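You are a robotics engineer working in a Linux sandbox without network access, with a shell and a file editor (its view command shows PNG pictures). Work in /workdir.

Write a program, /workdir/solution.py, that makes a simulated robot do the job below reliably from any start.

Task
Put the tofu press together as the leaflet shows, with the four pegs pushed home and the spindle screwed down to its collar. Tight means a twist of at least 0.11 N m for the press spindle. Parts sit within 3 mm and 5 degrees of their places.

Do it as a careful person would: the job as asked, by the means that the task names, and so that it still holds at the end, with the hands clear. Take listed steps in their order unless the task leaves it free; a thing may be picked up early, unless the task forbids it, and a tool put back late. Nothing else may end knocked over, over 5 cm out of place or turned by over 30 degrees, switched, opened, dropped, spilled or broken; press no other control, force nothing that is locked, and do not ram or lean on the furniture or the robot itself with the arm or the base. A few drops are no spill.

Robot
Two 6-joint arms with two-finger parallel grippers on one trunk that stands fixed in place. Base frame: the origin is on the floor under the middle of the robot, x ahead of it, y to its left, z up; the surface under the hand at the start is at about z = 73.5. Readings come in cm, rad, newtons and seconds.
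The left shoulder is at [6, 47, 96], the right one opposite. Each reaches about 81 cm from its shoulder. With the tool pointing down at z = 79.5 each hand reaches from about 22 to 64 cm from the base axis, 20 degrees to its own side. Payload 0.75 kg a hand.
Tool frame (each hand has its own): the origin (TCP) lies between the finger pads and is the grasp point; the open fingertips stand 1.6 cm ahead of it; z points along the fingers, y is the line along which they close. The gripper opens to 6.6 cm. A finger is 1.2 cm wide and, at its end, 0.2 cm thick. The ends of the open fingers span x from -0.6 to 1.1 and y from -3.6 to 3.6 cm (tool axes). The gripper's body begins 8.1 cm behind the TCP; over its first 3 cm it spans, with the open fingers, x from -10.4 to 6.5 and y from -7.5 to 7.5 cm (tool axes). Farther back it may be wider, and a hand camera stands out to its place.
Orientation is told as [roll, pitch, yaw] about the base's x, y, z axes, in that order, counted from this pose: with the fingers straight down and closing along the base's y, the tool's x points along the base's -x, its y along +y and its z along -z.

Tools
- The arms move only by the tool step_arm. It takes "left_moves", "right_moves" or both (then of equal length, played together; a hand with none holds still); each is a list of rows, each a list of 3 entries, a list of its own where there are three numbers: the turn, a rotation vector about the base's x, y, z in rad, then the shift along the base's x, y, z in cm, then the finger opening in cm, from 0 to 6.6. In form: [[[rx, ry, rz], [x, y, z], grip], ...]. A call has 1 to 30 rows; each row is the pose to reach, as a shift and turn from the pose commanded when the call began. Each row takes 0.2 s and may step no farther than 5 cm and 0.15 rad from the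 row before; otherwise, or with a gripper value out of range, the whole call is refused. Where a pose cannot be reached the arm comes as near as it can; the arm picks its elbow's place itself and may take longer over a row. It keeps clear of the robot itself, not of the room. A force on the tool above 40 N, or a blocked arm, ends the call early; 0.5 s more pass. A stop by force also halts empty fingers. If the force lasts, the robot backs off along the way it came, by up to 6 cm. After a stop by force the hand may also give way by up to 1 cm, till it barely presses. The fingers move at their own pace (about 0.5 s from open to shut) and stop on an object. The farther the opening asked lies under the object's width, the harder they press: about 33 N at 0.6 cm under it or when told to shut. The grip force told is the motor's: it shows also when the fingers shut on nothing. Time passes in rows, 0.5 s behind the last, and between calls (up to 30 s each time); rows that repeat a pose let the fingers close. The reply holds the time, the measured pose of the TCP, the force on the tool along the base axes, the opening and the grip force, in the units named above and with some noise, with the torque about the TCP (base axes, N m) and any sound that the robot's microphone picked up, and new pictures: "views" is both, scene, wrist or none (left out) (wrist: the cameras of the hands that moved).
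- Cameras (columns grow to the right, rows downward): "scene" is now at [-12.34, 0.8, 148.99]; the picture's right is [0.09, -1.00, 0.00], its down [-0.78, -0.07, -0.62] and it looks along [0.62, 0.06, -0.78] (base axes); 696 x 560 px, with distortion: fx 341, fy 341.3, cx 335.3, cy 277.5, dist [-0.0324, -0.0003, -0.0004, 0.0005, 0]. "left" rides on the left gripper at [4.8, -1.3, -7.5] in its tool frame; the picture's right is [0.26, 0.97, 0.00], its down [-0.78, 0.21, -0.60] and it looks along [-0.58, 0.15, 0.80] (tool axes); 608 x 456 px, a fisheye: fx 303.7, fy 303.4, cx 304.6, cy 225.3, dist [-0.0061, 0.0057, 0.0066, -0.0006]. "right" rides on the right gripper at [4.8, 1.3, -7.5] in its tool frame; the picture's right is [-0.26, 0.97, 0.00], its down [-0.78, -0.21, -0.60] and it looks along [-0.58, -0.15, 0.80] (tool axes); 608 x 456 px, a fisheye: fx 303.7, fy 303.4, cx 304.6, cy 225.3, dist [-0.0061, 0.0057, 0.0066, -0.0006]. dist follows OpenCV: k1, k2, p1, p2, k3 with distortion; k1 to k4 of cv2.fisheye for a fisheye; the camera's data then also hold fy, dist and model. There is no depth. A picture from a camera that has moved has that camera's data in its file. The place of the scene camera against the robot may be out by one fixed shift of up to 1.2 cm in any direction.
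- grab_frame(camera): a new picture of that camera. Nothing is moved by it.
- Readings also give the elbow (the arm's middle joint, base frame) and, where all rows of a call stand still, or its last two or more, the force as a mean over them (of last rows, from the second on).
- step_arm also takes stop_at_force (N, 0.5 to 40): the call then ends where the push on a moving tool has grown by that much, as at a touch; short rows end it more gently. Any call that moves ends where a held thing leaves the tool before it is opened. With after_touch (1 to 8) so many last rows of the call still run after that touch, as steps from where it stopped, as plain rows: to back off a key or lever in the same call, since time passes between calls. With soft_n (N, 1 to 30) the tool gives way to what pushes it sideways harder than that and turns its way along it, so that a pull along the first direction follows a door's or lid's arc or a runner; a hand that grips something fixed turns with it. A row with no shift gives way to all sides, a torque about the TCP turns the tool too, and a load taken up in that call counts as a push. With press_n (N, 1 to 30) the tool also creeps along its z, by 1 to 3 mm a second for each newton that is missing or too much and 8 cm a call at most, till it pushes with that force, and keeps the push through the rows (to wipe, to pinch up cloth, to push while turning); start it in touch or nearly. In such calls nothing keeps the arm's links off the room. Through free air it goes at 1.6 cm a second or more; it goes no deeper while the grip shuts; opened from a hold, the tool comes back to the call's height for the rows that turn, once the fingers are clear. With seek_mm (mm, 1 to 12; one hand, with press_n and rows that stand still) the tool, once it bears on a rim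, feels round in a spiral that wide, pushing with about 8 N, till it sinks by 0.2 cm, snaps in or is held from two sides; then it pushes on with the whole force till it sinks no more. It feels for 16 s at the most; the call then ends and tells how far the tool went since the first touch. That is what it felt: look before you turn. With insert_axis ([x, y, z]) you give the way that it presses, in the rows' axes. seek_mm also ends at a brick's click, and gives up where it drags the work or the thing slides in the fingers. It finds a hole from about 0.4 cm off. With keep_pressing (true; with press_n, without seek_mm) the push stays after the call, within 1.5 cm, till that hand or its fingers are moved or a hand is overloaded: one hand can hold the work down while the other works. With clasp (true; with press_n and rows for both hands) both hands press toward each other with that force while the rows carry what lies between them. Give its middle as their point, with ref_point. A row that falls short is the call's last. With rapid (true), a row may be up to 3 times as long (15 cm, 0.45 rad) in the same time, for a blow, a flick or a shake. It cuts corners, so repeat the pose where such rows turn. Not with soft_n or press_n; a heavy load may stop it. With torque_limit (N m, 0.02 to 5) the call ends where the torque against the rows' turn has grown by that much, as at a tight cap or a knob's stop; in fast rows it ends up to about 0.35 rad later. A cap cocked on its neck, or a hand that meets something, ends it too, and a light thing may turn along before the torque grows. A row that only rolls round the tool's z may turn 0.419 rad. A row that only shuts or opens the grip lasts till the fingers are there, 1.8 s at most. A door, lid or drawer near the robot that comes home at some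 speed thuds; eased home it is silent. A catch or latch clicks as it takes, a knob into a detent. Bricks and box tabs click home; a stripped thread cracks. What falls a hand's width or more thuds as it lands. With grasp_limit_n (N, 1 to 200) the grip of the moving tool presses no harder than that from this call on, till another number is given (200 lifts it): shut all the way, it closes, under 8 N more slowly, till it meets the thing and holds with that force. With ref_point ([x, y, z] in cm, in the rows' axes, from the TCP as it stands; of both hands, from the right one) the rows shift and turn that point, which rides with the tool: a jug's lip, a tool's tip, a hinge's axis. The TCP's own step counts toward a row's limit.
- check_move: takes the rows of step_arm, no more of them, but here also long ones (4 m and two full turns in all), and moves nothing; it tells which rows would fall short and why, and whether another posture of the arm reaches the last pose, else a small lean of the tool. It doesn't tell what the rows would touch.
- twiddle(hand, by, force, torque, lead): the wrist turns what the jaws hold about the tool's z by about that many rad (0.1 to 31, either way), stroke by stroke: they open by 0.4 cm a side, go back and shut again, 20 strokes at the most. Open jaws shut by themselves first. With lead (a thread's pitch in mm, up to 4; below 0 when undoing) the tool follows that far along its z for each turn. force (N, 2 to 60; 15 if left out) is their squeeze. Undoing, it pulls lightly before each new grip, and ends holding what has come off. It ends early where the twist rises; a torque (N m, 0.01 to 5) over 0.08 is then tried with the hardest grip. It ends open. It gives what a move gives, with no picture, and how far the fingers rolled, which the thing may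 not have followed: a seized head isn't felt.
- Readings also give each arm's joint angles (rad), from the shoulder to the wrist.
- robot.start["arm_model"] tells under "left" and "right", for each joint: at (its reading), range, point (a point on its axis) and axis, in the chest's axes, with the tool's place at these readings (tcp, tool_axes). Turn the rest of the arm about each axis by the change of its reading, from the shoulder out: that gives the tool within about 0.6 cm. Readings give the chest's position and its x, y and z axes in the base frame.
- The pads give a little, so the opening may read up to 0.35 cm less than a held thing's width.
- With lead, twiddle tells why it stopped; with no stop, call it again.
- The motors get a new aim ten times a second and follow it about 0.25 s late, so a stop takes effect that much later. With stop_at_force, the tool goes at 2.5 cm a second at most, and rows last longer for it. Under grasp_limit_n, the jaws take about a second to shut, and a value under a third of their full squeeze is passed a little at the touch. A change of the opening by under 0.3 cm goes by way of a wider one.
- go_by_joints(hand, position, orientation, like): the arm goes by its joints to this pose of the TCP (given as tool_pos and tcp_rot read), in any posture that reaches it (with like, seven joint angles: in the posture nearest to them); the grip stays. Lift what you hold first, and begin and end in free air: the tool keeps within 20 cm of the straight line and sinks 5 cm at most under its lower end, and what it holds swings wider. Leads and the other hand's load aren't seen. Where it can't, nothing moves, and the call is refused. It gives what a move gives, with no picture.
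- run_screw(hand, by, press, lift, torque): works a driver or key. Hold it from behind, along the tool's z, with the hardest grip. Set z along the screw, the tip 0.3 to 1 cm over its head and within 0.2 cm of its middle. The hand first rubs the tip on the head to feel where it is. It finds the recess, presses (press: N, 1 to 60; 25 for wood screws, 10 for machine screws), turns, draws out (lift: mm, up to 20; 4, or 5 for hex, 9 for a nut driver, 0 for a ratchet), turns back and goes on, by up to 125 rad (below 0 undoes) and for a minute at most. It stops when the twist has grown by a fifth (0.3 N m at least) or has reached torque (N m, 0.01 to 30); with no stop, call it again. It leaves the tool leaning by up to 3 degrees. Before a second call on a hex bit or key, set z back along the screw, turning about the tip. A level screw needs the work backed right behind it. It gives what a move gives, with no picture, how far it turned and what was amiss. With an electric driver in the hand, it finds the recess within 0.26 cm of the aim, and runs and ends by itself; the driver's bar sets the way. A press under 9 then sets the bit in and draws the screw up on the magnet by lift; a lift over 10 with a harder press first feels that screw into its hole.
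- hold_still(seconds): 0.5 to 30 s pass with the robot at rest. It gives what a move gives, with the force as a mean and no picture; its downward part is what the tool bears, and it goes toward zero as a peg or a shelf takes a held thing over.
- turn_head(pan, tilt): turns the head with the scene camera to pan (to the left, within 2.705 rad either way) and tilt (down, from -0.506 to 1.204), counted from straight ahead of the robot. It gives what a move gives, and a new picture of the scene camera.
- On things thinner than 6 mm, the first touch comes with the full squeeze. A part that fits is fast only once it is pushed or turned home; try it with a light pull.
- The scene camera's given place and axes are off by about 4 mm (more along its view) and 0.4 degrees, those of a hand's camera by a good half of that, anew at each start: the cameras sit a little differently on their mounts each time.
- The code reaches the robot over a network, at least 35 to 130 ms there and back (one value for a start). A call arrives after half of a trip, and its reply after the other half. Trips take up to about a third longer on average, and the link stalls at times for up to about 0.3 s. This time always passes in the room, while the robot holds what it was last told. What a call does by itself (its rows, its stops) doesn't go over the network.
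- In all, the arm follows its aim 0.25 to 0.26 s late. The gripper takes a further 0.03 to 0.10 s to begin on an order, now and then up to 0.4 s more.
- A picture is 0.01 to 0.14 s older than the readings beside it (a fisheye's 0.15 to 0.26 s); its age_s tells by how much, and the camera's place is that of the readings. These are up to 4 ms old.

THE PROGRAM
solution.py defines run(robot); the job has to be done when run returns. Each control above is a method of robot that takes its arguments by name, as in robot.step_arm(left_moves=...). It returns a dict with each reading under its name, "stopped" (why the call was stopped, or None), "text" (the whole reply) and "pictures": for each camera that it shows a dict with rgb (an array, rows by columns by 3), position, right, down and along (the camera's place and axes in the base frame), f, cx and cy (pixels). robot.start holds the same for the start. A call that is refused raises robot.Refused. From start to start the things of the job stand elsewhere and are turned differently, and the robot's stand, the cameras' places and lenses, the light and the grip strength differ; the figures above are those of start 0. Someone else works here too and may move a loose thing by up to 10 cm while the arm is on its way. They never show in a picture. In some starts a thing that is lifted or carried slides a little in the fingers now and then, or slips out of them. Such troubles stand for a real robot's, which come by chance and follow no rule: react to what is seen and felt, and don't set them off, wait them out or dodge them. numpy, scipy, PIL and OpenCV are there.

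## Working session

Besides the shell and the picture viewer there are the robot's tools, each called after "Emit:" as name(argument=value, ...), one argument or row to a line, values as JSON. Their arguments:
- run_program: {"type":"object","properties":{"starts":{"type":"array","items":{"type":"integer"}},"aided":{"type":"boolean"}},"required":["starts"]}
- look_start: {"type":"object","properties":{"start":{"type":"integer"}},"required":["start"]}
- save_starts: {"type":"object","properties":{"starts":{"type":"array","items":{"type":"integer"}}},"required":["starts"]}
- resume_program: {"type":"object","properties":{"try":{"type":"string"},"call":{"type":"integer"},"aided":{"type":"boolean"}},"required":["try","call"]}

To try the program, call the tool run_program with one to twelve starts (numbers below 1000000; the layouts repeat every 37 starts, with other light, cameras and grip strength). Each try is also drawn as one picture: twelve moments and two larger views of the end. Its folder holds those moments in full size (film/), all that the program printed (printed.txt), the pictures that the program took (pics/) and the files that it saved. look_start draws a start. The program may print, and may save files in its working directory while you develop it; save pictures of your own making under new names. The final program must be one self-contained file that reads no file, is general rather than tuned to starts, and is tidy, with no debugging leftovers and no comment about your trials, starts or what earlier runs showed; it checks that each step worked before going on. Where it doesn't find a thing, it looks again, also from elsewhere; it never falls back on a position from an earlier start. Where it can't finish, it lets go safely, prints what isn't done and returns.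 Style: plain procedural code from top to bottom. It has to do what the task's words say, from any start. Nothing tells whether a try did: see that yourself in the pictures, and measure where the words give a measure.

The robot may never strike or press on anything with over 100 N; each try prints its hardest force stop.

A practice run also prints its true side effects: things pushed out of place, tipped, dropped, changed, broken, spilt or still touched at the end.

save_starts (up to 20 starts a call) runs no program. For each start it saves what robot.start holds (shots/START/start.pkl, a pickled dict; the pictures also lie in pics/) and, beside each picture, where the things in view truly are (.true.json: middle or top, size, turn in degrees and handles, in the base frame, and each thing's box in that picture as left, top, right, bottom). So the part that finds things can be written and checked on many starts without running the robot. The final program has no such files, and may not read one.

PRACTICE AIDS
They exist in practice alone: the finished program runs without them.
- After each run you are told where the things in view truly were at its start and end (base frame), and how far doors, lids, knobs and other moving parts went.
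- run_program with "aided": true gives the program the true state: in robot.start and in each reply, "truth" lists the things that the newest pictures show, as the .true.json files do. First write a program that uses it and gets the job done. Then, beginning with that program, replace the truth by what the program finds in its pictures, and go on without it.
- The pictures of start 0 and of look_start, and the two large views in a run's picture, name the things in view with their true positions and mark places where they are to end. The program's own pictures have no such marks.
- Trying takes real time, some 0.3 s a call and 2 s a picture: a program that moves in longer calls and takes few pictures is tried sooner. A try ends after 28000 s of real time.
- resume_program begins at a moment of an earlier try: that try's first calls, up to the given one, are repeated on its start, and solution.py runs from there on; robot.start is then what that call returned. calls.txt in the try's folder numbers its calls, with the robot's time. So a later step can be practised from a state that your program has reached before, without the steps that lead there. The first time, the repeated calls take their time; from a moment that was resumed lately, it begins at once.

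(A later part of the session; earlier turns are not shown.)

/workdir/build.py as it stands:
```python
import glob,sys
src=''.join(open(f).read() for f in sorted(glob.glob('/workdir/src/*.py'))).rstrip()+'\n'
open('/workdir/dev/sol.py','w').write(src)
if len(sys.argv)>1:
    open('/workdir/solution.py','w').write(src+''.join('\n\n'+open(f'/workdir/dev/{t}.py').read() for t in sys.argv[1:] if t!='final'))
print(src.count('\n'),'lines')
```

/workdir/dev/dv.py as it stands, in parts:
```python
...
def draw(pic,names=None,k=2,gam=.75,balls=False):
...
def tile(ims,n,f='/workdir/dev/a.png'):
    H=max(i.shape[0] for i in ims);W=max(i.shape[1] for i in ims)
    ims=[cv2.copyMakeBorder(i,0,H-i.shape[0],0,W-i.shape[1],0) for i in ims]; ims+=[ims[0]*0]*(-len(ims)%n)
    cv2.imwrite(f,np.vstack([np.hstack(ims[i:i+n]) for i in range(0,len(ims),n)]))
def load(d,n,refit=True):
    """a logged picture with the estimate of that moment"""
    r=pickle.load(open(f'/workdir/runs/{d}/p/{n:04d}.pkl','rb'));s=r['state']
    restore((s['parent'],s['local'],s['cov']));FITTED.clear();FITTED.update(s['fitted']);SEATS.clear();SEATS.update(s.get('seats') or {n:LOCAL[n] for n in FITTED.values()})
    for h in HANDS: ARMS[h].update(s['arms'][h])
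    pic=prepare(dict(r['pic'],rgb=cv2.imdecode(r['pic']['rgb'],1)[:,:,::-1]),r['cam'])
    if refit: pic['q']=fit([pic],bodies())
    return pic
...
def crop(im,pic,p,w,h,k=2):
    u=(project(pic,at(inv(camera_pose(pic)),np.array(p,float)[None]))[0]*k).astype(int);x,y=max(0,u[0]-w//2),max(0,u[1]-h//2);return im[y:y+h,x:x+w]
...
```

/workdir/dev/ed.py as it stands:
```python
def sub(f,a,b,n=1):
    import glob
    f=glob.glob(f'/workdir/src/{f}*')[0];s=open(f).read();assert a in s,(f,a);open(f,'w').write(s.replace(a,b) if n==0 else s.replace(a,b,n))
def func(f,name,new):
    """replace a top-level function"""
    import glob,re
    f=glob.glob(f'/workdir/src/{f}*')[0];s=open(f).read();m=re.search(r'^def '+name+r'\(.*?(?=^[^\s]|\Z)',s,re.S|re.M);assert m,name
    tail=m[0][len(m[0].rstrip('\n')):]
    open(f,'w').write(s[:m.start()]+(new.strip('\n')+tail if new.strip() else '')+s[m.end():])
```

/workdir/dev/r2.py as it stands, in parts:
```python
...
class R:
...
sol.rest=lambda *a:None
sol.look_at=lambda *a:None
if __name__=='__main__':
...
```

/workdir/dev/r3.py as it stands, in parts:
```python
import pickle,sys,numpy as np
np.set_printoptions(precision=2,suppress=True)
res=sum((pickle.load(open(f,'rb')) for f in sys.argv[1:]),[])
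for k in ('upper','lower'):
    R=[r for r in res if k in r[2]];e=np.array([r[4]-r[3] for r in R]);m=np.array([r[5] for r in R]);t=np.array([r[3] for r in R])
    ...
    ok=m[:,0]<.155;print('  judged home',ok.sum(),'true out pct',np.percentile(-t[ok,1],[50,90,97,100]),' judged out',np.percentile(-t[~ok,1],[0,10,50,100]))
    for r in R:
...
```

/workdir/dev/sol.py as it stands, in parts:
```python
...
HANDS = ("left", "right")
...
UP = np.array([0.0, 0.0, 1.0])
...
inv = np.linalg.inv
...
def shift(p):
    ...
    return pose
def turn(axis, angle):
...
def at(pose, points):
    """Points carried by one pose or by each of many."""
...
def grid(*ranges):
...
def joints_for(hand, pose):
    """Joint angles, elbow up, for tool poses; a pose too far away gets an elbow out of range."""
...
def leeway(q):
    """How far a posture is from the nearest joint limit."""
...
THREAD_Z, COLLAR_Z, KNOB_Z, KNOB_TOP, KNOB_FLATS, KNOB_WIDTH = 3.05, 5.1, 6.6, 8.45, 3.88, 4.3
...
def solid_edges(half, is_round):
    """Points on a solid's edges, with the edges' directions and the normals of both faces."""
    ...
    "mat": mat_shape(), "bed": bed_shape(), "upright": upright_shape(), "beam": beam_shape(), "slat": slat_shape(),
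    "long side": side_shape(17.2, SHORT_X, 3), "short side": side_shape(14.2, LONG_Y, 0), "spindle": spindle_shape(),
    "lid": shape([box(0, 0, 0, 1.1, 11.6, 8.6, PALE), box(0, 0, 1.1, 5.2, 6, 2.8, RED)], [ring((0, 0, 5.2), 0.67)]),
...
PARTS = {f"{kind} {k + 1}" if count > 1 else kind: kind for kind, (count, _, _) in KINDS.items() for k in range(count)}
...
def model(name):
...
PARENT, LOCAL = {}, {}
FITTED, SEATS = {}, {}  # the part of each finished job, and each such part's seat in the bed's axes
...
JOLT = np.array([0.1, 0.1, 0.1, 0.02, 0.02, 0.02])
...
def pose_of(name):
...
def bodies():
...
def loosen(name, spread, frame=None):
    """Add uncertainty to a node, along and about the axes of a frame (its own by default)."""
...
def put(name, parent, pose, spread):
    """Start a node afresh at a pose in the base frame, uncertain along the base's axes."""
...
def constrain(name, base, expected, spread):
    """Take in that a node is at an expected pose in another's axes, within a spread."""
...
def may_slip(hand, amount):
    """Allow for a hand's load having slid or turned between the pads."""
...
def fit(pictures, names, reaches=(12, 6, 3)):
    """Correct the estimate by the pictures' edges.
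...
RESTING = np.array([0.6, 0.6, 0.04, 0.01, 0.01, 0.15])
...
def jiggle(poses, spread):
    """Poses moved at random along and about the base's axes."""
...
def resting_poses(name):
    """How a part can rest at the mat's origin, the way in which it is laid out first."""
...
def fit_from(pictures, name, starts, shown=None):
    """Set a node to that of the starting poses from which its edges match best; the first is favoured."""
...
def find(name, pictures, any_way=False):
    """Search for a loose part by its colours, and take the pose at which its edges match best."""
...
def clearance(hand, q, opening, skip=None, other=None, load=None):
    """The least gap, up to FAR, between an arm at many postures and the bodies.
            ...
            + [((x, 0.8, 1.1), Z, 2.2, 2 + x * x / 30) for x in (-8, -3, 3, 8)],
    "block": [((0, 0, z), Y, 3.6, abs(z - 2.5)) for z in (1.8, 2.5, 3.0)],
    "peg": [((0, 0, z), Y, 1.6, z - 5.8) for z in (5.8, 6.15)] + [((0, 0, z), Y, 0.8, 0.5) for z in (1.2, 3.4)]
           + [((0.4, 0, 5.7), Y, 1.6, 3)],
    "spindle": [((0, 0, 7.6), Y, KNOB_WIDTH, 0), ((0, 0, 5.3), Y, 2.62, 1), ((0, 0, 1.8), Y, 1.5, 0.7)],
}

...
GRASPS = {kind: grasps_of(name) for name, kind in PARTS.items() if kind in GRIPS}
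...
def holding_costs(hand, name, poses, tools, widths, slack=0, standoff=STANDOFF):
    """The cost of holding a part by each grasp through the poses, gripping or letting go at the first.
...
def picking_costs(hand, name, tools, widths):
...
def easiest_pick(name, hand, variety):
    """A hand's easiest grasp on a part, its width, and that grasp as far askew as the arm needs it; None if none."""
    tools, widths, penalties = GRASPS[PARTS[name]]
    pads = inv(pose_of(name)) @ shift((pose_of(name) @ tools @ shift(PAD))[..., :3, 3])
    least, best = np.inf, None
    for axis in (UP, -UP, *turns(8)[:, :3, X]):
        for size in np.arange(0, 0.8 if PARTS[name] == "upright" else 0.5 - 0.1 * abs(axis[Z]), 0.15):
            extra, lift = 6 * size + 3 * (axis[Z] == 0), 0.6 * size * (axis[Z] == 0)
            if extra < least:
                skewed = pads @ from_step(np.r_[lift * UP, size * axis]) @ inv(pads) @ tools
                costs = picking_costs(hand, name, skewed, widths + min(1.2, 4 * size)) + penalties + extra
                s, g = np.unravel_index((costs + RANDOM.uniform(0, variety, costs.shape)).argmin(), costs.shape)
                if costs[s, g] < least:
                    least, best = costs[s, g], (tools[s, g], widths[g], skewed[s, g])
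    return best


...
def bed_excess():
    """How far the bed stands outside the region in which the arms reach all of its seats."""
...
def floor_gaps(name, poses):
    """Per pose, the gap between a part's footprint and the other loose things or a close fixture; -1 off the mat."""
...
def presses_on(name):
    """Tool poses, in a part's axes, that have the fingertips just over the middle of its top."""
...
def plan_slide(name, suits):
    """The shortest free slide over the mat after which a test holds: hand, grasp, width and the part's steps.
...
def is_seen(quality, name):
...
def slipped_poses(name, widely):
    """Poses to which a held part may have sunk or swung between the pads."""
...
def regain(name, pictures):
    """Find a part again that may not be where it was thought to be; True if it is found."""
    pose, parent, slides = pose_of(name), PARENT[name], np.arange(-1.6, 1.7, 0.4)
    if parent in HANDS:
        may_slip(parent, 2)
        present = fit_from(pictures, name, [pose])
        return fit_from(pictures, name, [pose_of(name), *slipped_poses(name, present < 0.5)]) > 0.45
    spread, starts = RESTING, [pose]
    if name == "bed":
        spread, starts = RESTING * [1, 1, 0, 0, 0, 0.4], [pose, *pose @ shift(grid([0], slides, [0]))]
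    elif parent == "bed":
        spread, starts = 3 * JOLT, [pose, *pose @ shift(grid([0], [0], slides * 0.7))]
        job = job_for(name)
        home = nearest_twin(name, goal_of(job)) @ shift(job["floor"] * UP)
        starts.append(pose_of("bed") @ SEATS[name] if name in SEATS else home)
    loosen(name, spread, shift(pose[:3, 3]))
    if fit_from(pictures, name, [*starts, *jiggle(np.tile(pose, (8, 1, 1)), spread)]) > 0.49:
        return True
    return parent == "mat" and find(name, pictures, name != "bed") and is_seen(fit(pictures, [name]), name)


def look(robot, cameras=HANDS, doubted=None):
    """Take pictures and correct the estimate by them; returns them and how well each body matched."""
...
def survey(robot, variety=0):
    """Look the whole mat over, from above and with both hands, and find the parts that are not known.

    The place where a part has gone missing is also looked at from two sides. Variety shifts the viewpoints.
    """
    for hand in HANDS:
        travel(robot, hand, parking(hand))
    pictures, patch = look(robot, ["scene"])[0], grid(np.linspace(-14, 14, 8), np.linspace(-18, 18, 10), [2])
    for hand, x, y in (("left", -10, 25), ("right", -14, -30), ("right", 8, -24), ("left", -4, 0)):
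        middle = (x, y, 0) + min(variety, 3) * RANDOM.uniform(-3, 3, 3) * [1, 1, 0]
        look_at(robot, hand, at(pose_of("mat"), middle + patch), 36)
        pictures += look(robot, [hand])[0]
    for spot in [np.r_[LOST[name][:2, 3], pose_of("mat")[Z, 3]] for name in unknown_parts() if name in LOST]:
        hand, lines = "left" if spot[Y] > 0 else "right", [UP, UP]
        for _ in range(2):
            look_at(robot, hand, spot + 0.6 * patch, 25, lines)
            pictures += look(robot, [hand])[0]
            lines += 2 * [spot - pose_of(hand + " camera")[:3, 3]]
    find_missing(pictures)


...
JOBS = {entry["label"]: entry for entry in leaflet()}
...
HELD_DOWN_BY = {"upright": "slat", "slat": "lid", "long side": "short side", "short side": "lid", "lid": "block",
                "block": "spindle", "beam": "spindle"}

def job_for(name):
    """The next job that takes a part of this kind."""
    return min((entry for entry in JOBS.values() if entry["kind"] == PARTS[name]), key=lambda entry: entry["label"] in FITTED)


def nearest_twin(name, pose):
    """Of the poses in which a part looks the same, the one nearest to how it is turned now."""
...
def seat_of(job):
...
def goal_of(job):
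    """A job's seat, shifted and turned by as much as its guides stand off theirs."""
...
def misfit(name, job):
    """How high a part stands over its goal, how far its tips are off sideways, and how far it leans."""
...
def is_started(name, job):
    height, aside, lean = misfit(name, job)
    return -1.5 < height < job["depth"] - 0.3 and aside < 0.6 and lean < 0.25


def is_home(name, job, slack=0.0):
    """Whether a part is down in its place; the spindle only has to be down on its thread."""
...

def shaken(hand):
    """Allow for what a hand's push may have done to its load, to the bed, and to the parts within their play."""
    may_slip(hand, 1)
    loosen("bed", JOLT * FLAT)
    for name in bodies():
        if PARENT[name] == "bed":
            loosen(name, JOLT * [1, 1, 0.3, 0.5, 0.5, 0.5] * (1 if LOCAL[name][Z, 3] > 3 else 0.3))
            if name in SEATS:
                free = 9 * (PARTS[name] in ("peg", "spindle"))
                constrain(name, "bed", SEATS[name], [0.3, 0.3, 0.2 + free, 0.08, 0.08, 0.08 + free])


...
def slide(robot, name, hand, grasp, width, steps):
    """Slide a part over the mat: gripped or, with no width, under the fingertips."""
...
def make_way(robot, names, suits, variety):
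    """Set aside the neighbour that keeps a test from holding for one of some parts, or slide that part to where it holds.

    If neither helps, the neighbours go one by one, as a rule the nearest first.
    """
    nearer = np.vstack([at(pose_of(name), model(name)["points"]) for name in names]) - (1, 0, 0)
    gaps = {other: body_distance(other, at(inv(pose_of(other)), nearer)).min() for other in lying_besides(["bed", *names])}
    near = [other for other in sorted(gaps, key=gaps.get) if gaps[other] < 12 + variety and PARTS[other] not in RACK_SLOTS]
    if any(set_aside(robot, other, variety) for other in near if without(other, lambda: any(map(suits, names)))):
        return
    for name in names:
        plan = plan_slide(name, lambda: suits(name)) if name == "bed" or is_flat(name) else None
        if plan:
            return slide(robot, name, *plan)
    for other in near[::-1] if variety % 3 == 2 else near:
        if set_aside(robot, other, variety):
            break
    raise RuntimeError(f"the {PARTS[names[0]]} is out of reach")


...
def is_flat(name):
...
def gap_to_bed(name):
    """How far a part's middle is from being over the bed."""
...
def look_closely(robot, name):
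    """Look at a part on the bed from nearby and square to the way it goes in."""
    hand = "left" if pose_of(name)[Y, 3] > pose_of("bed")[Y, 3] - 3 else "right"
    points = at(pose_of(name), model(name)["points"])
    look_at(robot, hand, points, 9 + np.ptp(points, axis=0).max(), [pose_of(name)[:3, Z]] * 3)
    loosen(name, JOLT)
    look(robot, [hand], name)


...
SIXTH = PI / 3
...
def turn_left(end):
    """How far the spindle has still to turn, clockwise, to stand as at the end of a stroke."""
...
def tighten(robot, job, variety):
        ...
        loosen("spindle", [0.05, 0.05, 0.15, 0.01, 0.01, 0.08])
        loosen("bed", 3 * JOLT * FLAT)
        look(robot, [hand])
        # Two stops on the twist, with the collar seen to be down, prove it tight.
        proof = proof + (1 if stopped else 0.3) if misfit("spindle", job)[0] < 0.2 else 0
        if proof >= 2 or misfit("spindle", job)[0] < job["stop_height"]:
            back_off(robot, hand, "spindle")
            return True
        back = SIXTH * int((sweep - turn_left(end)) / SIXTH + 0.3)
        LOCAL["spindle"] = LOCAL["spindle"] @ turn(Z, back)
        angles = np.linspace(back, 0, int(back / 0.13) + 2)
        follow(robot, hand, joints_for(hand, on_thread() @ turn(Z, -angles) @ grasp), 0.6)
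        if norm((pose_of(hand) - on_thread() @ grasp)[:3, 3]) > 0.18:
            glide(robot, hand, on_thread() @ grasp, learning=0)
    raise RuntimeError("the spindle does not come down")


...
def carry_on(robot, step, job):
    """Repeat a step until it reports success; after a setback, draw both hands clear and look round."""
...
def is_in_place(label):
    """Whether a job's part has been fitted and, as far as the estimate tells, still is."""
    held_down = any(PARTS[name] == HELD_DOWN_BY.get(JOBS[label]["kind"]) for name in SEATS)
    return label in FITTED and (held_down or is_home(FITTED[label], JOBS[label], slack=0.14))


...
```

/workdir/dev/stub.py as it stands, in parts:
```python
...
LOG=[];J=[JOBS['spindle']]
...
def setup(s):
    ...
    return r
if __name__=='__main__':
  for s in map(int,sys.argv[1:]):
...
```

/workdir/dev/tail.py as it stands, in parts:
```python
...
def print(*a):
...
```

```bash
cd /workdir/dev; cat > e43.py <<'E'
from ed import *
# seated parts stay near their seats in the estimate
sub('65','''    elif parent == "bed":
        spread, starts = 3 * JOLT, [pose, *pose @ shift(grid([0], [0], slides * 0.7))]
        job = job_for(name)
        home = nearest_twin(name, goal_of(job)) @ shift(job["floor"] * UP)
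        starts.append(pose_of("bed") @ SEATS[name] if name in SEATS else home)
''','''    elif name in SEATS and name != "spindle":
        heights = [0] if is_held_down(PARTS[name]) else np.arange(0, 1.9, 0.3)
        spread, starts = JOLT, [pose, *pose_of("bed") @ SEATS[name] @ shift(np.outer(heights, UP))]
    elif parent == "bed":
        job = job_for(name)
        home = nearest_twin(name, goal_of(job)) @ shift(job["floor"] * UP)
        spread, starts = 3 * JOLT, [pose, home, *pose @ shift(np.outer(0.7 * slides, UP))]
''')
sub('70','''    held_down = any(PARTS[name] == HELD_DOWN_BY.get(JOBS[label]["kind"]) for name in SEATS)
    return label in FITTED and (held_down or is_home(FITTED[label], JOBS[label], slack=0.14))
''','''    return label in FITTED and (is_held_down(JOBS[label]["kind"]) or is_home(FITTED[label], JOBS[label], slack=0.14))
''')
sub('70','''def job_for(name):''','''def is_held_down(kind):
    return any(PARTS[name] == HELD_DOWN_BY.get(kind) for name in SEATS)


def job_for(name):''')
sub('70','''            if name in SEATS:
                free = 9 * (PARTS[name] in ("peg", "spindle"))
                constrain(name, "bed", SEATS[name], [0.3, 0.3, 0.2 + free, 0.08, 0.08, 0.08 + free])
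''','''            keep_to_seat(name, 1)
''')
sub('70','''def shaken(hand):''','''def keep_to_seat(name, play):
    """Take in that a part, once fitted, stays within some play of its seat; pegs and spindle may be at any depth."""
    if name in SEATS:
        free = 9 * (PARTS[name] in ("peg", "spindle"))
        constrain(name, "bed", SEATS[name], play * np.array([0.3, 0.3, 0.2 + free, 0.08, 0.08, 0.08 + free]))


def shaken(hand):''')
sub('70','''    loosen(name, JOLT)
    look(robot, [hand], name)
''','''    loosen(name, 2 * JOLT)
    keep_to_seat(name, 0.4)
    look(robot, [hand], name)
''')
sub('70','and aside < 0.6 and lean < 0.25','and aside < (0.85 if job["kind"] == "peg" else 0.6) and lean < 0.25')
# the swing back never exceeds the planned stroke
sub('70','''        look(robot, [hand])
        # Two stops''','''        turned = LOCAL["spindle"]
        look(robot, [hand])
        LOCAL["spindle"] = LOCAL["spindle"] @ turn(Z, -SIXTH * round(turn_left(turned) / SIXTH))
        # Two stops''')
sub('70','back = SIXTH * int((sweep - turn_left(end)) / SIXTH + 0.3)','back = np.clip(SIXTH * int((sweep - turn_left(end)) / SIXTH + 0.3), 0, sweep)')
E
python e43.py; cd ..; python build.py; cd dev; sed -i 's/sol.look_at=lambda \*a:None/sol.look_at=lambda *a:None/' r2.py; time (python r2.py pc.pkl 0 2 & python r2.py pd.pkl 1 2; wait); python r3.py pc.pkl pd.pkl
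```

```text
2447 lines
upper 285 err mean [-0.02 -0.02  0.06] sd [0.06 0.07 0.07] |ey|>.15: 5  true mean [ 0.01 -0.17 -0.06] sd [0.08 0.18 0.03] aside p50/95 [0.22 0.37 0.48] lean [0.06 0.09 0.11]
  judged home 193 true out pct [0.08 0.16 0.19 0.42]  judged out [0.07 0.13 0.25 1.08]
    ('017_start245', 1183, 'upper left peg') [ 0.07 -0.42 -0.05] [ 0.07  0.06 -0.04] [-0.1   0.27  0.06]
lower 194 err mean [-0.   -0.03  0.02] sd [0.08 0.05 0.07] |ey|>.15: 3  true mean [-0.   -0.08 -0.05] sd [0.07 0.07 0.04] aside p50/95 [0.08 0.18 0.27] lean [0.02 0.05 0.08]
  judged home 155 true out pct [0.06 0.14 0.16 0.23]  judged out [0.01 0.08 0.16 0.25]
real	2m38.170s
user	4m58.688s
sys	0m2.418s
```

```bash
cd /workdir/dev; cat > r4.py <<'E'
from r2 import *
d,n,label=sys.argv[1],int(sys.argv[2]),sys.argv[3]
r=pickle.load(open(f'/workdir/runs/{d}/p/{n:04d}.pkl','rb'));pic=load(d,n,False);name=FITTED[label]
print(misfit(name,JOBS[label]));ims=[crop(draw(pic,k=3),pic,pose_of(name)[:3,3],700,600,3)]
f0=sol.fit
def f(p,names,*a):
    b=misfit(name,JOBS[label]);o=f0(p,names,*a)
    if name in names: print(len(names),np.array(b),np.array(misfit(name,JOBS[label])),np.array(o[name]))
    return o
sol.fit=f
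sol.look_closely(R(r),name);ims.append(crop(draw(pic,k=3),pic,pose_of(name)[:3,3],700,600,3));tile(ims,2)
E
python r4.py 017_start245 1183 'upper left peg'
```

```text
(np.float64(0.04899857866197266), np.float64(0.12466600321769665), np.float64(0.06561074960050571))
18 [0.041 0.077 0.021] [-0.078  0.168  0.039] [36.846  0.577]
1 [-0.078  0.168  0.039] [-0.097  0.211  0.048] [38.637  0.665]
1 [-0.06   0.075  0.   ] [-0.093  0.114  0.013] [40.695  0.55 ]
1 [0.24  0.075 0.   ] [0.371 0.07  0.023] [52.199  0.615]
1 [0.54  0.075 0.   ] [0.403 0.077 0.023] [50.805  0.656]
1 [0.84  0.075 0.   ] [0.826 0.122 0.033] [35.849  0.571]
1 [1.14  0.075 0.   ] [0.966 0.236 0.041] [38.58   0.591]
1 [1.44  0.075 0.   ] [1.418 0.12  0.038] [37.107  0.473]
1 [1.74  0.075 0.   ] [1.734 0.115 0.038] [38.175  0.435]
1 [-0.213  0.06   0.04 ] [-0.102  0.092  0.043] [44.189  0.576]
1 [-0.098  0.215  0.051] [-0.052  0.196  0.05 ] [42.736  0.499]
1 [0.018 0.092 0.033] [0.013 0.183 0.046] [39.468  0.586]
1 [-0.033  0.288  0.039] [-0.1    0.263  0.06 ] [38.457  0.658]
1 [0.019 0.23  0.044] [-0.009  0.229  0.066] [36.213  0.641]
1 [-0.14   0.34   0.024] [-0.124  0.277  0.054] [40.514  0.676]
1 [-0.038  0.186  0.04 ] [0.016 0.241 0.053] [37.102  0.585]
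1 [0.033 0.314 0.035] [0.042 0.323 0.053] [32.331  0.675]
18 [-0.1    0.228  0.048] [-0.096  0.277  0.061] [35.206  0.69 ]
```

View /workdir/dev/a.png

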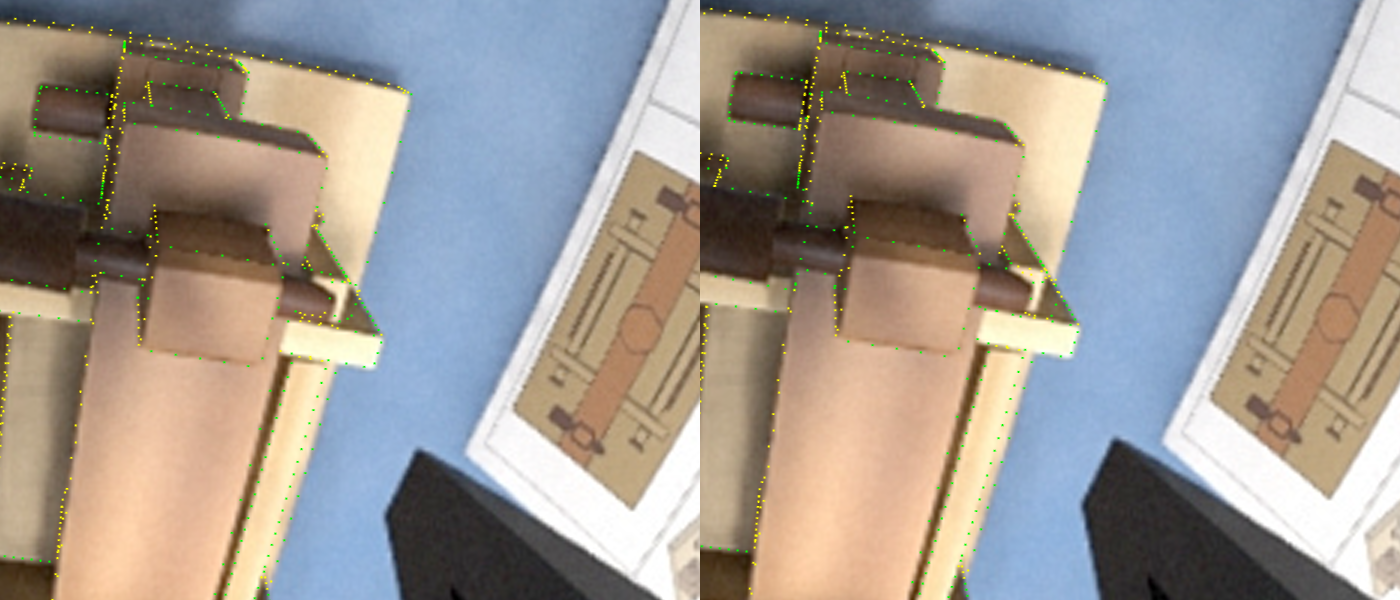

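```bash
cd /workdir/dev; cat > e44.py <<'E'
from ed import *
func('65','regain','''def regain(name, pictures):
    """Find a part again that may not be where it was thought to be; True if it is found."""
    pose, parent, slides = pose_of(name), PARENT[name], np.arange(-1.6, 1.7, 0.4)
    if parent in HANDS:
        may_slip(parent, 2)
        present = fit_from(pictures, name, [pose])
        return fit_from(pictures, name, [pose_of(name), *slipped_poses(name, present < 0.5)]) > 0.45
    if name in SEATS and name != "spindle":
        heights = [0] if is_held_down(PARTS[name]) else [0.3, 0, 0.55, 0.8, 1.1, 1.4, 1.8]
        loosen(name, JOLT * [1, 1, 2, 1, 1, 1])
        return fit_from(pictures, name, [*pose_of("bed") @ SEATS[name] @ shift(np.outer(heights, UP)), pose]) > 0.49
    spread, starts = RESTING, [pose]
    if name == "bed":
        spread, starts = RESTING * [1, 1, 0, 0, 0, 0.4], [pose, *pose @ shift(grid([0], slides, [0]))]
    elif parent == "bed":
        job = job_for(name)
        home = nearest_twin(name, goal_of(job)) @ shift(job["floor"] * UP)
        spread, starts = 3 * JOLT, [pose, home, *pose @ shift(np.outer(0.7 * slides, UP))]
    loosen(name, spread, shift(pose[:3, 3]))
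    if fit_from(pictures, name, [*starts, *jiggle(np.tile(pose, (8, 1, 1)), spread)]) > 0.49:
        return True
    return parent == "mat" and find(name, pictures, name != "bed") and is_seen(fit(pictures, [name]), name)
''')
E
python e44.py; cd ..; python build.py; cd dev; time (python r2.py pc.pkl 0 2 & python r2.py pd.pkl 1 2; wait); python r3.py pc.pkl pd.pkl
```

```text
2448 lines
upper 285 err mean [-0.02 -0.02  0.06] sd [0.07 0.07 0.07] |ey|>.15: 5  true mean [ 0.01 -0.17 -0.06] sd [0.08 0.18 0.03] aside p50/95 [0.2  0.34 0.49] lean [0.06 0.08 0.1 ]
  judged home 194 true out pct [0.08 0.16 0.19 0.42]  judged out [0.07 0.15 0.25 1.08]
    ('017_start245', 1183, 'upper left peg') [ 0.07 -0.42 -0.05] [ 0.04 -0.    0.03] [-0.05  0.27  0.06]
lower 194 err mean [-0.   -0.03  0.02] sd [0.08 0.05 0.06] |ey|>.15: 2  true mean [-0.   -0.08 -0.05] sd [0.07 0.07 0.04] aside p50/95 [0.07 0.15 0.18] lean [0.02 0.04 0.06]
  judged home 160 true out pct [0.07 0.14 0.17 0.23]  judged out [0.01 0.09 0.17 0.25]
real	1m46.215s
user	3m24.441s
sys	0m2.113s
```

```bash
cd /workdir/dev; cat > mc.py <<'E'
"""Monte Carlo of drops: planner-level recovery"""
from stub import *
def case(i,kinds=None):
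    rng=np.random.default_rng(i);s=int(rng.integers(37));r=setup(s);LOG.clear()
    jobs=list(JOBS.values());j=jobs[i%16] if not kinds else [x for x in jobs if x['kind'] in kinds][i%len([x for x in jobs if x['kind'] in kinds])]
    sol.print=lambda m:None
    if bed_excess()>0: carry_on(r,draw_bed_near,dict(label='room'))
    for e in jobs[:jobs.index(j)] if False else jobs[:[x['label'] for x in jobs].index(j['label'])]:
        m=next(m for m in PARTS if PARTS[m]==e['kind'] and m not in SEATS)
        put(m,'bed',seat_of(e),JOLT);FITTED[e['label']]=m;SEATS[m]=LOCAL[m]
    J[0]=j
    n=next(m for m in PARTS if PARTS[m]==j['kind'] and m not in SEATS)
    a,b=pose_of(n)[:3,3],(seat_of(j)@shift((0,0,j['hover'])))[:3,3]
    for _ in range(1000):
        u=rng.uniform(0,1)**1.5;p=a+(b-a)*u+rng.normal(0,5,3);R=resting_poses(n)
        rest=R[-1] if j['kind'] in('long side','short side','spindle') else R[rng.integers(1,3)] if j['kind']=='upright' else R[0] if rng.random()<.6 else R[rng.integers(len(R))]
        P=shift(np.r_[p[:2],pose_of('mat')[2,3]])@turn(Z,rng.uniform(0,7))@rest
        if floor_gaps(n,P[None])[0]>0.05: break
    put(n,'mat',P,JOLT);LOG.clear()
    return r,j,n,s
if __name__=='__main__':
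  kinds=os.environ.get('K','').split(',') if os.environ.get('K') else None
  for i in (range(*map(int,sys.argv[1].split(':'))) if ':' in sys.argv[1] else map(int,sys.argv[1:])):
    r,j,n,s=case(i,kinds);t=time.time();msgs=[];sol.print=lambda m:msgs.append(m.split(': ')[1]);P=pose_of(n);c=at(P,model(n)['cloud']).mean(0);t0=r.t
    ok=True
    while ok and n not in SEATS: J[0]=job_for(n);ok=carry_on(r,fit_part,J[0])
    print(i,'L%d'%s,j['label'],c.round(0),'up',P[2,:3].round(1),'OK' if ok else 'FAIL',f'cpu{time.time()-t:.0f} t{r.t-t0:.0f}',''.join(LOG)[:150],sorted(set(msgs)),flush=True)
E
(timeout 570 python mc.py 0:160:2 > m1.txt 2>&1 & timeout 570 python mc.py 1:160:2 > m2.txt 2>&1; wait); cat m1.txt m2.txt | grep -c OK;  cat m1.txt m2.txt | grep -v OK | cut -c1-260
```

```text
68
38 L9 far long side [61.  1. 75.] up [0. 1. 0.] FAIL cpu62 t103 L29>29L0[down beam [32. 28.]]L9[down lid [61. 43.]] ['the long side is out of reach']
23 L1 near long side [44.  5. 75.] up [0. 1. 0.] FAIL cpu73 t202 L0[down lid [59. 42.]]L0[down beam [32. 26.]]L0[down beam [42. 23.]]L0[down beam [33. 27.]]L9[down beam [43. 22.]]L0[down beam [32. 28.]]L0[down beam  ['the long side is out of reach']
39 L36 near long side [44. 40. 75.] up [0. 1. 0.] FAIL cpu54 t130 L9[down beam [63. 39.]]L0[down beam [47. 28.]]L9[down beam [63. 39.]]L0[down beam [47. 28.]]L0[down beam [63. 39.]] ['the long side is out of reach']
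59 L29 block [64. -6. 77.] up [0. 0. 1.] FAIL cpu33 t6  ['the block is out of reach']
```

```bash
cd /workdir/dev; cat > mv.py <<'E'
from mc import *
def top():
    im=np.full((450,800,3),255,np.uint8)
    for n in bodies():
        b=model(n)
        for fr,hf,rd in zip(b['frames'],b['half'],b['round']):
            for p in at(pose_of(n)@fr,solid_edges(hf,rd)[0]): cv2.circle(im,(int(400-7*p[1]),int(600-7*p[0])),1,(0,0,255) if n==N else (0,0,0) if n!='mat' else (255,0,0),-1)
    return im
ims=[];kinds=os.environ.get('K','').split(',') if os.environ.get('K') else None
for i in map(int,sys.argv[1:]):
    r,j,N,s=case(i,kinds);ims.append(top());n=N
    tools,widths,_=GRASPS[PARTS[n]]
    for h in HANDS:
        T=(pose_of(n)@tools).reshape(-1,4,4);q=joints_for(h,T);ok=(leeway(q)>0.04)&(T[:,2,2]<.4)
        g=clearance(h,q[ok],np.tile(widths,len(tools))[ok]+.6,n) if ok.any() else [-9]
        P=pose_of(n)@presses_on(n);qq=joints_for(h,P);o2=leeway(qq)>.04
        print(i,n,h,'reach',ok.sum(),'best gap',np.sort(g)[-3:],'press',o2.sum(),np.isfinite(holding_costs(h,n,[pose_of(n)],presses_on(n),0)).sum(),is_flat(n))
tile(ims,2)
E
python mv.py 38 23 39 59 & K=spindle timeout 400 python mc.py 0:60 > m3.txt 2>&1; wait; grep -c OK m3.txt; grep -v OK m3.txt | cut -c1-250
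```

```text
38 long side 1 left reach 0 best gap [-9] press 24 1 True
38 long side 1 right reach 0 best gap [-9] press 6 0 True
23 long side 2 left reach 79 best gap [-1.248 -1.16  -1.16 ] press 331 0 True
23 long side 2 right reach 37 best gap [-1.375 -1.356 -1.248] press 115 0 True
39 long side 2 left reach 253 best gap [-0.844 -0.843 -0.836] press 484 4 True
39 long side 2 right reach 0 best gap [-9] press 0 0 True
59 block left reach 0 best gap [-9] press 0 0 False
59 block right reach 162 best gap [-1.91  -1.704 -1.704] press 46 0 False
34
4 L26 spindle [72. -3. 77.] up [0.  1.  0.2] FAIL cpu11 t6  ['the spindle is out of reach']
8 L26 spindle [70. -3. 77.] up [0.  1.  0.2] FAIL cpu12 t6  ['the spindle is out of reach']
11 L4 spindle [70. -9. 77.] up [0.  1.  0.2] FAIL cpu12 t6  ['the spindle is out of reach']
16 L19 spindle [ 70. -14.  77.] up [0.  1.  0.2] FAIL cpu16 t6  ['the spindle is out of reach']
25 L18 spindle [67.  0. 77.] up [0.  1.  0.2] FAIL cpu10 t6  ['the spindle is out of reach']
30 L3 spindle [69.  0. 77.] up [0.  1.  0.2] FAIL cpu12 t6  ['the spindle is out of reach']
33 L32 spindle [ 47. -14.  77.] up [0.  1.  0.2] FAIL cpu69 t6  ['the spindle is out of reach']
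35 L3 spindle [66.  4. 77.] up [0.  1.  0.2] FAIL cpu18 t6  ['the spindle is out of reach']
42 L3 spindle [64.  5. 77.] up [0.  1.  0.2] FAIL cpu25 t6  ['the spindle is out of reach']
```

View /workdir/dev/a.png

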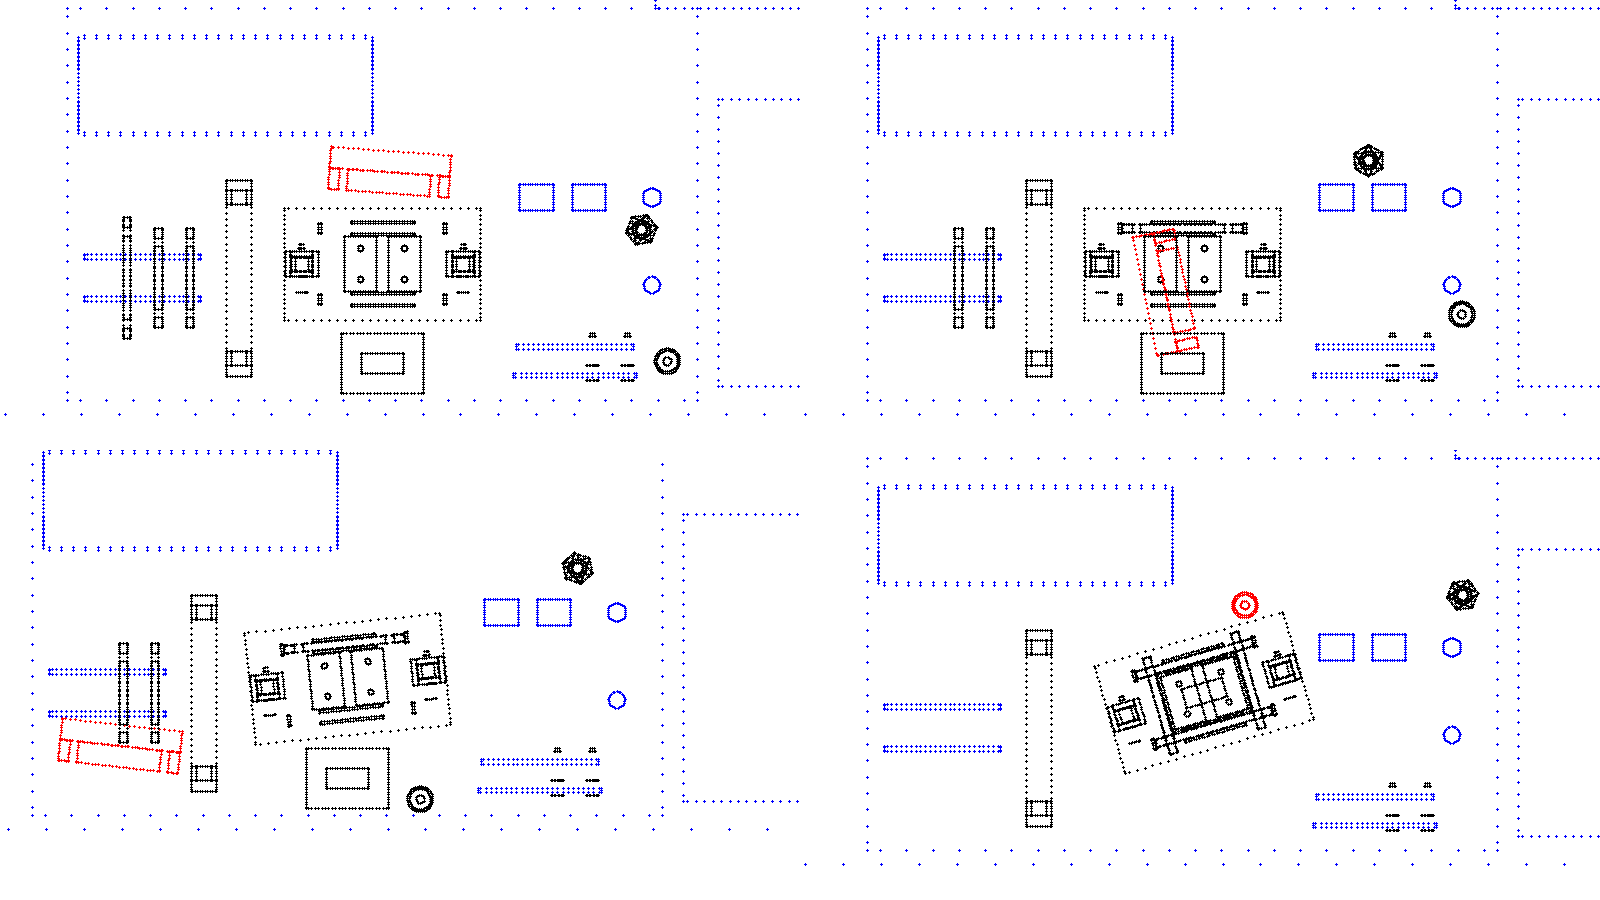

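```bash
cd /workdir/dev; cat > e45.py <<'E'
from ed import *
sub('50','''((0, 0, 1.8), Y, 1.5, 0.7)],
''','''((0, 0, 1.8), Y, 1.5, 0.7),
                ((2.45, 0, 7.52), Z, KNOB_TOP - KNOB_Z, 4)],
''')
sub('50','''for z in (1.8, 2.5, 3.0)],''','''for z in (1.8, 2.5, 3.0)] + [((0.3, 0, 2), Z, 4, 4)],''')
sub('50','''0.8 if PARTS[name] == "upright" else''','''0.8 if PARTS[name] == "upright" else''')
sub('70','''    If neither helps, the neighbours go one by one, as a rule the nearest first.
''','''    If neither helps, the neighbours go one by one, as a rule the nearest first, and later the bed.
''')
sub('70','''        plan = plan_slide(name, lambda: suits(name)) if name == "bed" or is_flat(name) else None
        if plan:
            return slide(robot, name, *plan)
''','''        plan = plan_slide(name, lambda: suits(name)) if name == "bed" or is_flat(name) else None
        if plan:
            return slide(robot, name, *plan)
        if variety % 3 == 2 and 0 < gap_to_bed(name) < 17:
            plan = plan_slide("bed", lambda: bed_excess() < 4 and suits(name))
            if plan:
                return slide(robot, "bed", *plan)
''')
E
python e45.py; cd ..; python build.py; cd dev; python -c "
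from dv import *
for k in ('spindle','block'):
    t,w,p=GRASPS[k];print(k,t.shape,np.unique(w,return_counts=True)); m=p==4; print(np.degrees(np.arctan2(t[0,m,1,2],-t[0,m,0,2])).round())
"
(K=spindle timeout 500 python mc.py 4 8 11 16 25 > m3.txt 2>&1;  timeout 200 python mc.py 59 >> m3.txt 2>&1) & (K=spindle timeout 500 python mc.py 30 33 35 42 > m4.txt 2>&1; timeout 200 python mc.py 38 >> m4.txt 2>&1); wait; cat m3.txt m4.txt | cut -c1-250
```

```text
2453 lines
spindle (24, 192, 4, 4) (array([1.5 , 1.85, 2.62, 4.3 ]), array([54, 28, 38, 72]))
[-90. -90.  90.  90.  80.  80.  70.  70.  60.  60.  50.  40.  20.  10.  10.   0.   0. -10. -10. -20. -40. -50. -60. -60. -70. -70. -80. -80.]
block (24, 288, 4, 4) (array([3.6, 4. ]), array([216,  72]))
[ -90.  -90. -100. -100. -110. -110. -120. -120. -130. -130. -140. -140. -150. -150. -160. -160. -170. -170. -180. -180.  170.  170.  160.  160.  150.  150.  140.  140.
  130.  130.  120.  120.  110.  110.  100.  100.   90.   90.   80.   80.   70.   70.   60.   60.   50.   50.   40.   40.   30.   30.   20.   20.   10.   10.    0.    0.
  -10.  -10.  -20.  -20.  -30.  -30.  -40.  -40.  -50.  -50.  -60.  -60.  -70.  -70.  -80.  -80.]
4 L26 spindle [72. -3. 77.] up [0.  1.  0.2] FAIL cpu51 t6  ['the spindle is out of reach']
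8 L26 spindle [70. -3. 77.] up [0.  1.  0.2] FAIL cpu48 t6  ['the spindle is out of reach']
11 L4 spindle [70. -9. 77.] up [0.  1.  0.2] OK cpu8 t62 R45[down spindle [ 42. -39.]]R40>40 []
16 L19 spindle [ 70. -14.  77.] up [0.  1.  0.2] OK cpu2 t40 R70>89 []
25 L18 spindle [67.  0. 77.] up [0.  1.  0.2] FAIL cpu43 t6  ['the spindle is out of reach']
59 L29 block [64. -6. 77.] up [0. 0. 1.] FAIL cpu158 t6  ['the block is out of reach']
30 L3 spindle [69.  0. 77.] up [0.  1.  0.2] FAIL cpu57 t6  ['the spindle is out of reach']
33 L32 spindle [ 47. -14.  77.] up [0.  1.  0.2] OK cpu3 t41 R45>89 []
35 L3 spindle [66.  4. 77.] up [0.  1.  0.2] FAIL cpu96 t6  ['the spindle is out of reach']
42 L3 spindle [64.  5. 77.] up [0.  1.  0.2] FAIL cpu155 t6  ['the spindle is out of reach']
38 L9 far long side [61.  1. 75.] up [0. 1. 0.] FAIL cpu79 t95 L29>29L0[down beam [32. 28.]]L19[down lid [59. 42.]] ['the long side is out of reach']
```

```bash
cd /workdir/dev; cat > mw.py <<'E'
from mc import *
kinds=os.environ.get('K','').split(',') if os.environ.get('K') else None
for i in map(int,sys.argv[1:]):
    r,j,n,s=case(i,kinds);L=LOCAL['bed'];B=pose_of('bed');print(i,n,pose_of(n)[:3,3],pose_of(n)[:3,2],'bed',B[:3,3])
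    for d in [(0,0),(-4,0),(-4,5),(-4,10),(0,10),(-4,-10),(0,-10),(-8,0),(-8,10),(-8,18),(-8,-14),(0,300)]:
        LOCAL['bed']=inv(pose_of('mat'))@shift((*d,0))@B
        print(d,'exc %.1f'%bed_excess(),'gap %.1f'%floor_gaps('bed',pose_of('bed')[None])[0],[picking_costs(h,n,*GRASPS[PARTS[n]][:2]).min().round(1) for h in HANDS],[easiest_pick(n,h,0) is not None for h in HANDS],'bedgrip',[holding_costs(h,'bed',[pose_of('bed')],GRASPS['bed'][0].reshape(-1,4,4),3.68).min().round(1) for h in HANDS])
E
K=spindle python mw.py 42 35 25 | sed 's/np.float64//g' > m3.txt & python mw.py 59 38 | sed 's/np.float64//g'; wait; cat m3.txt
```

```text
59 block [63.524 -6.435 74.7  ] [0. 0. 1.] bed [51.  -0.6 74.7]
(0, 0) exc -0.5 gap 1.0 [(inf), (inf)] [False, False] bedgrip [(inf), (inf)]
(-4, 0) exc -0.5 gap 5.0 [(inf), (inf)] [False, True] bedgrip [(inf), (inf)]
(-4, 5) exc -0.5 gap 1.1 [(inf), (0.5)] [False, True] bedgrip [(inf), (inf)]
(-4, 10) exc -0.5 gap -1.0 [(inf), (0.4)] [False, True] bedgrip [(inf), (inf)]
(0, 10) exc -0.5 gap -1.0 [(inf), (0.5)] [False, True] bedgrip [(inf), (inf)]
(-4, -10) exc -0.5 gap -0.1 [(inf), (inf)] [False, True] bedgrip [(inf), (inf)]
(0, -10) exc 2.8 gap -0.8 [(inf), (inf)] [False, False] bedgrip [(inf), (inf)]
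(-8, 0) exc -0.5 gap 6.1 [(inf), (0.4)] [False, True] bedgrip [(inf), (inf)]
(-8, 10) exc -0.5 gap -1.0 [(inf), (0.4)] [False, True] bedgrip [(inf), (inf)]
(-8, 18) exc 3.4 gap -1.0 [(inf), (0.4)] [False, True] bedgrip [(inf), (inf)]
(-8, -14) exc 0.6 gap 0.4 [(inf), (0.5)] [False, True] bedgrip [(inf), (inf)]
(0, 300) exc 285.4 gap -1.0 [(inf), (0.4)] [False, True] bedgrip [(inf), (inf)]
38 long side 1 [64.105  1.265 75.25 ] [-0.997  0.072  0.   ] bed [48.   2.5 74.7]
(0, 0) exc -1.3 gap 1.6 [(inf), (inf)] [False, False] bedgrip [(inf), (inf)]
(-4, 0) exc -1.5 gap -0.1 [(inf), (inf)] [False, False] bedgrip [(inf), (inf)]
(-4, 5) exc -1.5 gap -0.3 [(inf), (inf)] [False, False] bedgrip [(inf), (inf)]
(-4, 10) exc -1.5 gap -1.0 [(inf), (inf)] [False, False] bedgrip [(inf), (inf)]
(0, 10) exc -1.5 gap -1.0 [(inf), (inf)] [False, False] bedgrip [(inf), (inf)]
(-4, -10) exc -1.5 gap -0.2 [(inf), (inf)] [False, False] bedgrip [(inf), (inf)]
(0, -10) exc -3.6 gap -0.4 [(inf), (inf)] [False, False] bedgrip [(inf), (inf)]
(-8, 0) exc 2.5 gap -0.1 [(inf), (inf)] [False, False] bedgrip [(inf), (inf)]
(-8, 10) exc 2.5 gap -1.0 [(inf), (inf)] [False, False] bedgrip [(inf), (inf)]
(-8, 18) exc 6.5 gap -1.0 [(inf), (inf)] [False, False] bedgrip [(inf), (inf)]
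(-8, -14) exc 2.5 gap -0.3 [(inf), (inf)] [False, False] bedgrip [(inf), (inf)]
(0, 300) exc 288.5 gap -1.0 [(inf), (inf)] [False, False] bedgrip [(inf), (inf)]
42 spindle [61.225 10.326 75.438] [ 0.511 -0.841  0.18 ] bed [48.   7.5 74.7]
(0, 0) exc -3.6 gap 5.5 [(inf), (inf)] [False, False] bedgrip [(inf), (inf)]
(-4, 0) exc -1.5 gap 9.1 [(inf), (inf)] [True, False] bedgrip [(inf), (inf)]
(-4, 5) exc -1.5 gap 8.8 [(inf), (inf)] [False, False] bedgrip [(inf), (inf)]
(-4, 10) exc 3.5 gap 8.6 [(inf), (inf)] [True, False] bedgrip [(inf), (inf)]
(0, 10) exc 3.5 gap 4.6 [(inf), (inf)] [False, False] bedgrip [(inf), (inf)]
(-4, -10) exc -1.5 gap -0.2 [(1.1), (inf)] [True, False] bedgrip [(inf), (inf)]
(0, -10) exc -1.3 gap -0.4 [(1.1), (inf)] [True, False] bedgrip [(inf), (inf)]
(-8, 0) exc 2.5 gap 12.9 [(1.1), (inf)] [True, False] bedgrip [(inf), (inf)]
(-8, 10) exc 3.5 gap 12.6 [(2.4), (inf)] [True, False] bedgrip [(inf), (inf)]
(-8, 18) exc 11.5 gap 0.6 [(1.4), (inf)] [True, False] bedgrip [(inf), (inf)]
(-8, -14) exc 2.5 gap -0.3 [(1.1), (inf)] [True, False] bedgrip [(inf), (inf)]
(0, 300) exc 293.5 gap -1.0 [(1.1), (inf)] [True, False] bedgrip [(inf), (inf)]
35 spindle [65.927 10.406 75.438] [ 0.006 -0.984  0.18 ] bed [48.   7.5 74.7]
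(0, 0) exc -3.6 gap 8.0 [(inf), (inf)] [False, False] bedgrip [(inf), (inf)]
(-4, 0) exc -1.5 gap 11.9 [(inf), (inf)] [False, False] bedgrip [(inf), (inf)]
(-4, 5) exc -1.5 gap 11.8 [(inf), (inf)] [False, False] bedgrip [(inf), (inf)]
(-4, 10) exc 3.5 gap 11.8 [(inf), (inf)] [True, False] bedgrip [(inf), (inf)]
(0, 10) exc 3.5 gap 7.8 [(inf), (inf)] [False, False] bedgrip [(inf), (inf)]
(-4, -10) exc -1.5 gap -0.2 [(inf), (inf)] [True, False] bedgrip [(inf), (inf)]
(0, -10) exc -1.3 gap -0.4 [(inf), (inf)] [True, False] bedgrip [(inf), (inf)]
(-8, 0) exc 2.5 gap 15.9 [(inf), (inf)] [False, False] bedgrip [(inf), (inf)]
(-8, 10) exc 3.5 gap 15.8 [(inf), (inf)] [True, False] bedgrip [(inf), (inf)]
(-8, 18) exc 11.5 gap 0.6 [(inf), (inf)] [True, False] bedgrip [(inf), (inf)]
(-8, -14) exc 2.5 gap -0.3 [(inf), (inf)] [True, False] bedgrip [(inf), (inf)]
(0, 300) exc 293.5 gap -1.0 [(inf), (inf)] [True, False] bedgrip [(inf), (inf)]
25 spindle [63.582  5.229 75.438] [ 0.539 -0.823  0.18 ] bed [52.993  7.448 74.7  ]
(0, 0) exc -0.5 gap 2.1 [(inf), (inf)] [False, False] bedgrip [(inf), (inf)]
(-4, 0) exc -4.0 gap 5.8 [(inf), (inf)] [False, False] bedgrip [(inf), (inf)]
(-4, 5) exc -1.6 gap 5.3 [(inf), (inf)] [False, False] bedgrip [(inf), (inf)]
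(-4, 10) exc 3.4 gap 4.6 [(inf), (inf)] [False, False] bedgrip [(inf), (inf)]
(0, 10) exc 3.4 gap 0.8 [(inf), (inf)] [False, False] bedgrip [(inf), (inf)]
(-4, -10) exc 0.6 gap 0.8 [(inf), (inf)] [False, False] bedgrip [(inf), (inf)]
(0, -10) exc 3.9 gap -0.8 [(inf), (inf)] [False, False] bedgrip [(inf), (inf)]
(-8, 0) exc -2.5 gap 9.8 [(inf), (inf)] [False, False] bedgrip [(inf), (inf)]
(-8, 10) exc 3.4 gap 8.6 [(inf), (inf)] [False, False] bedgrip [(inf), (inf)]
(-8, 18) exc 11.4 gap -0.3 [(inf), (inf)] [False, False] bedgrip [(inf), (inf)]
(-8, -14) exc -2.5 gap -0.2 [(inf), (inf)] [False, False] bedgrip [(inf), (inf)]
(0, 300) exc 293.4 gap -1.0 [(inf), (inf)] [False, False] bedgrip [(inf), (inf)]
```

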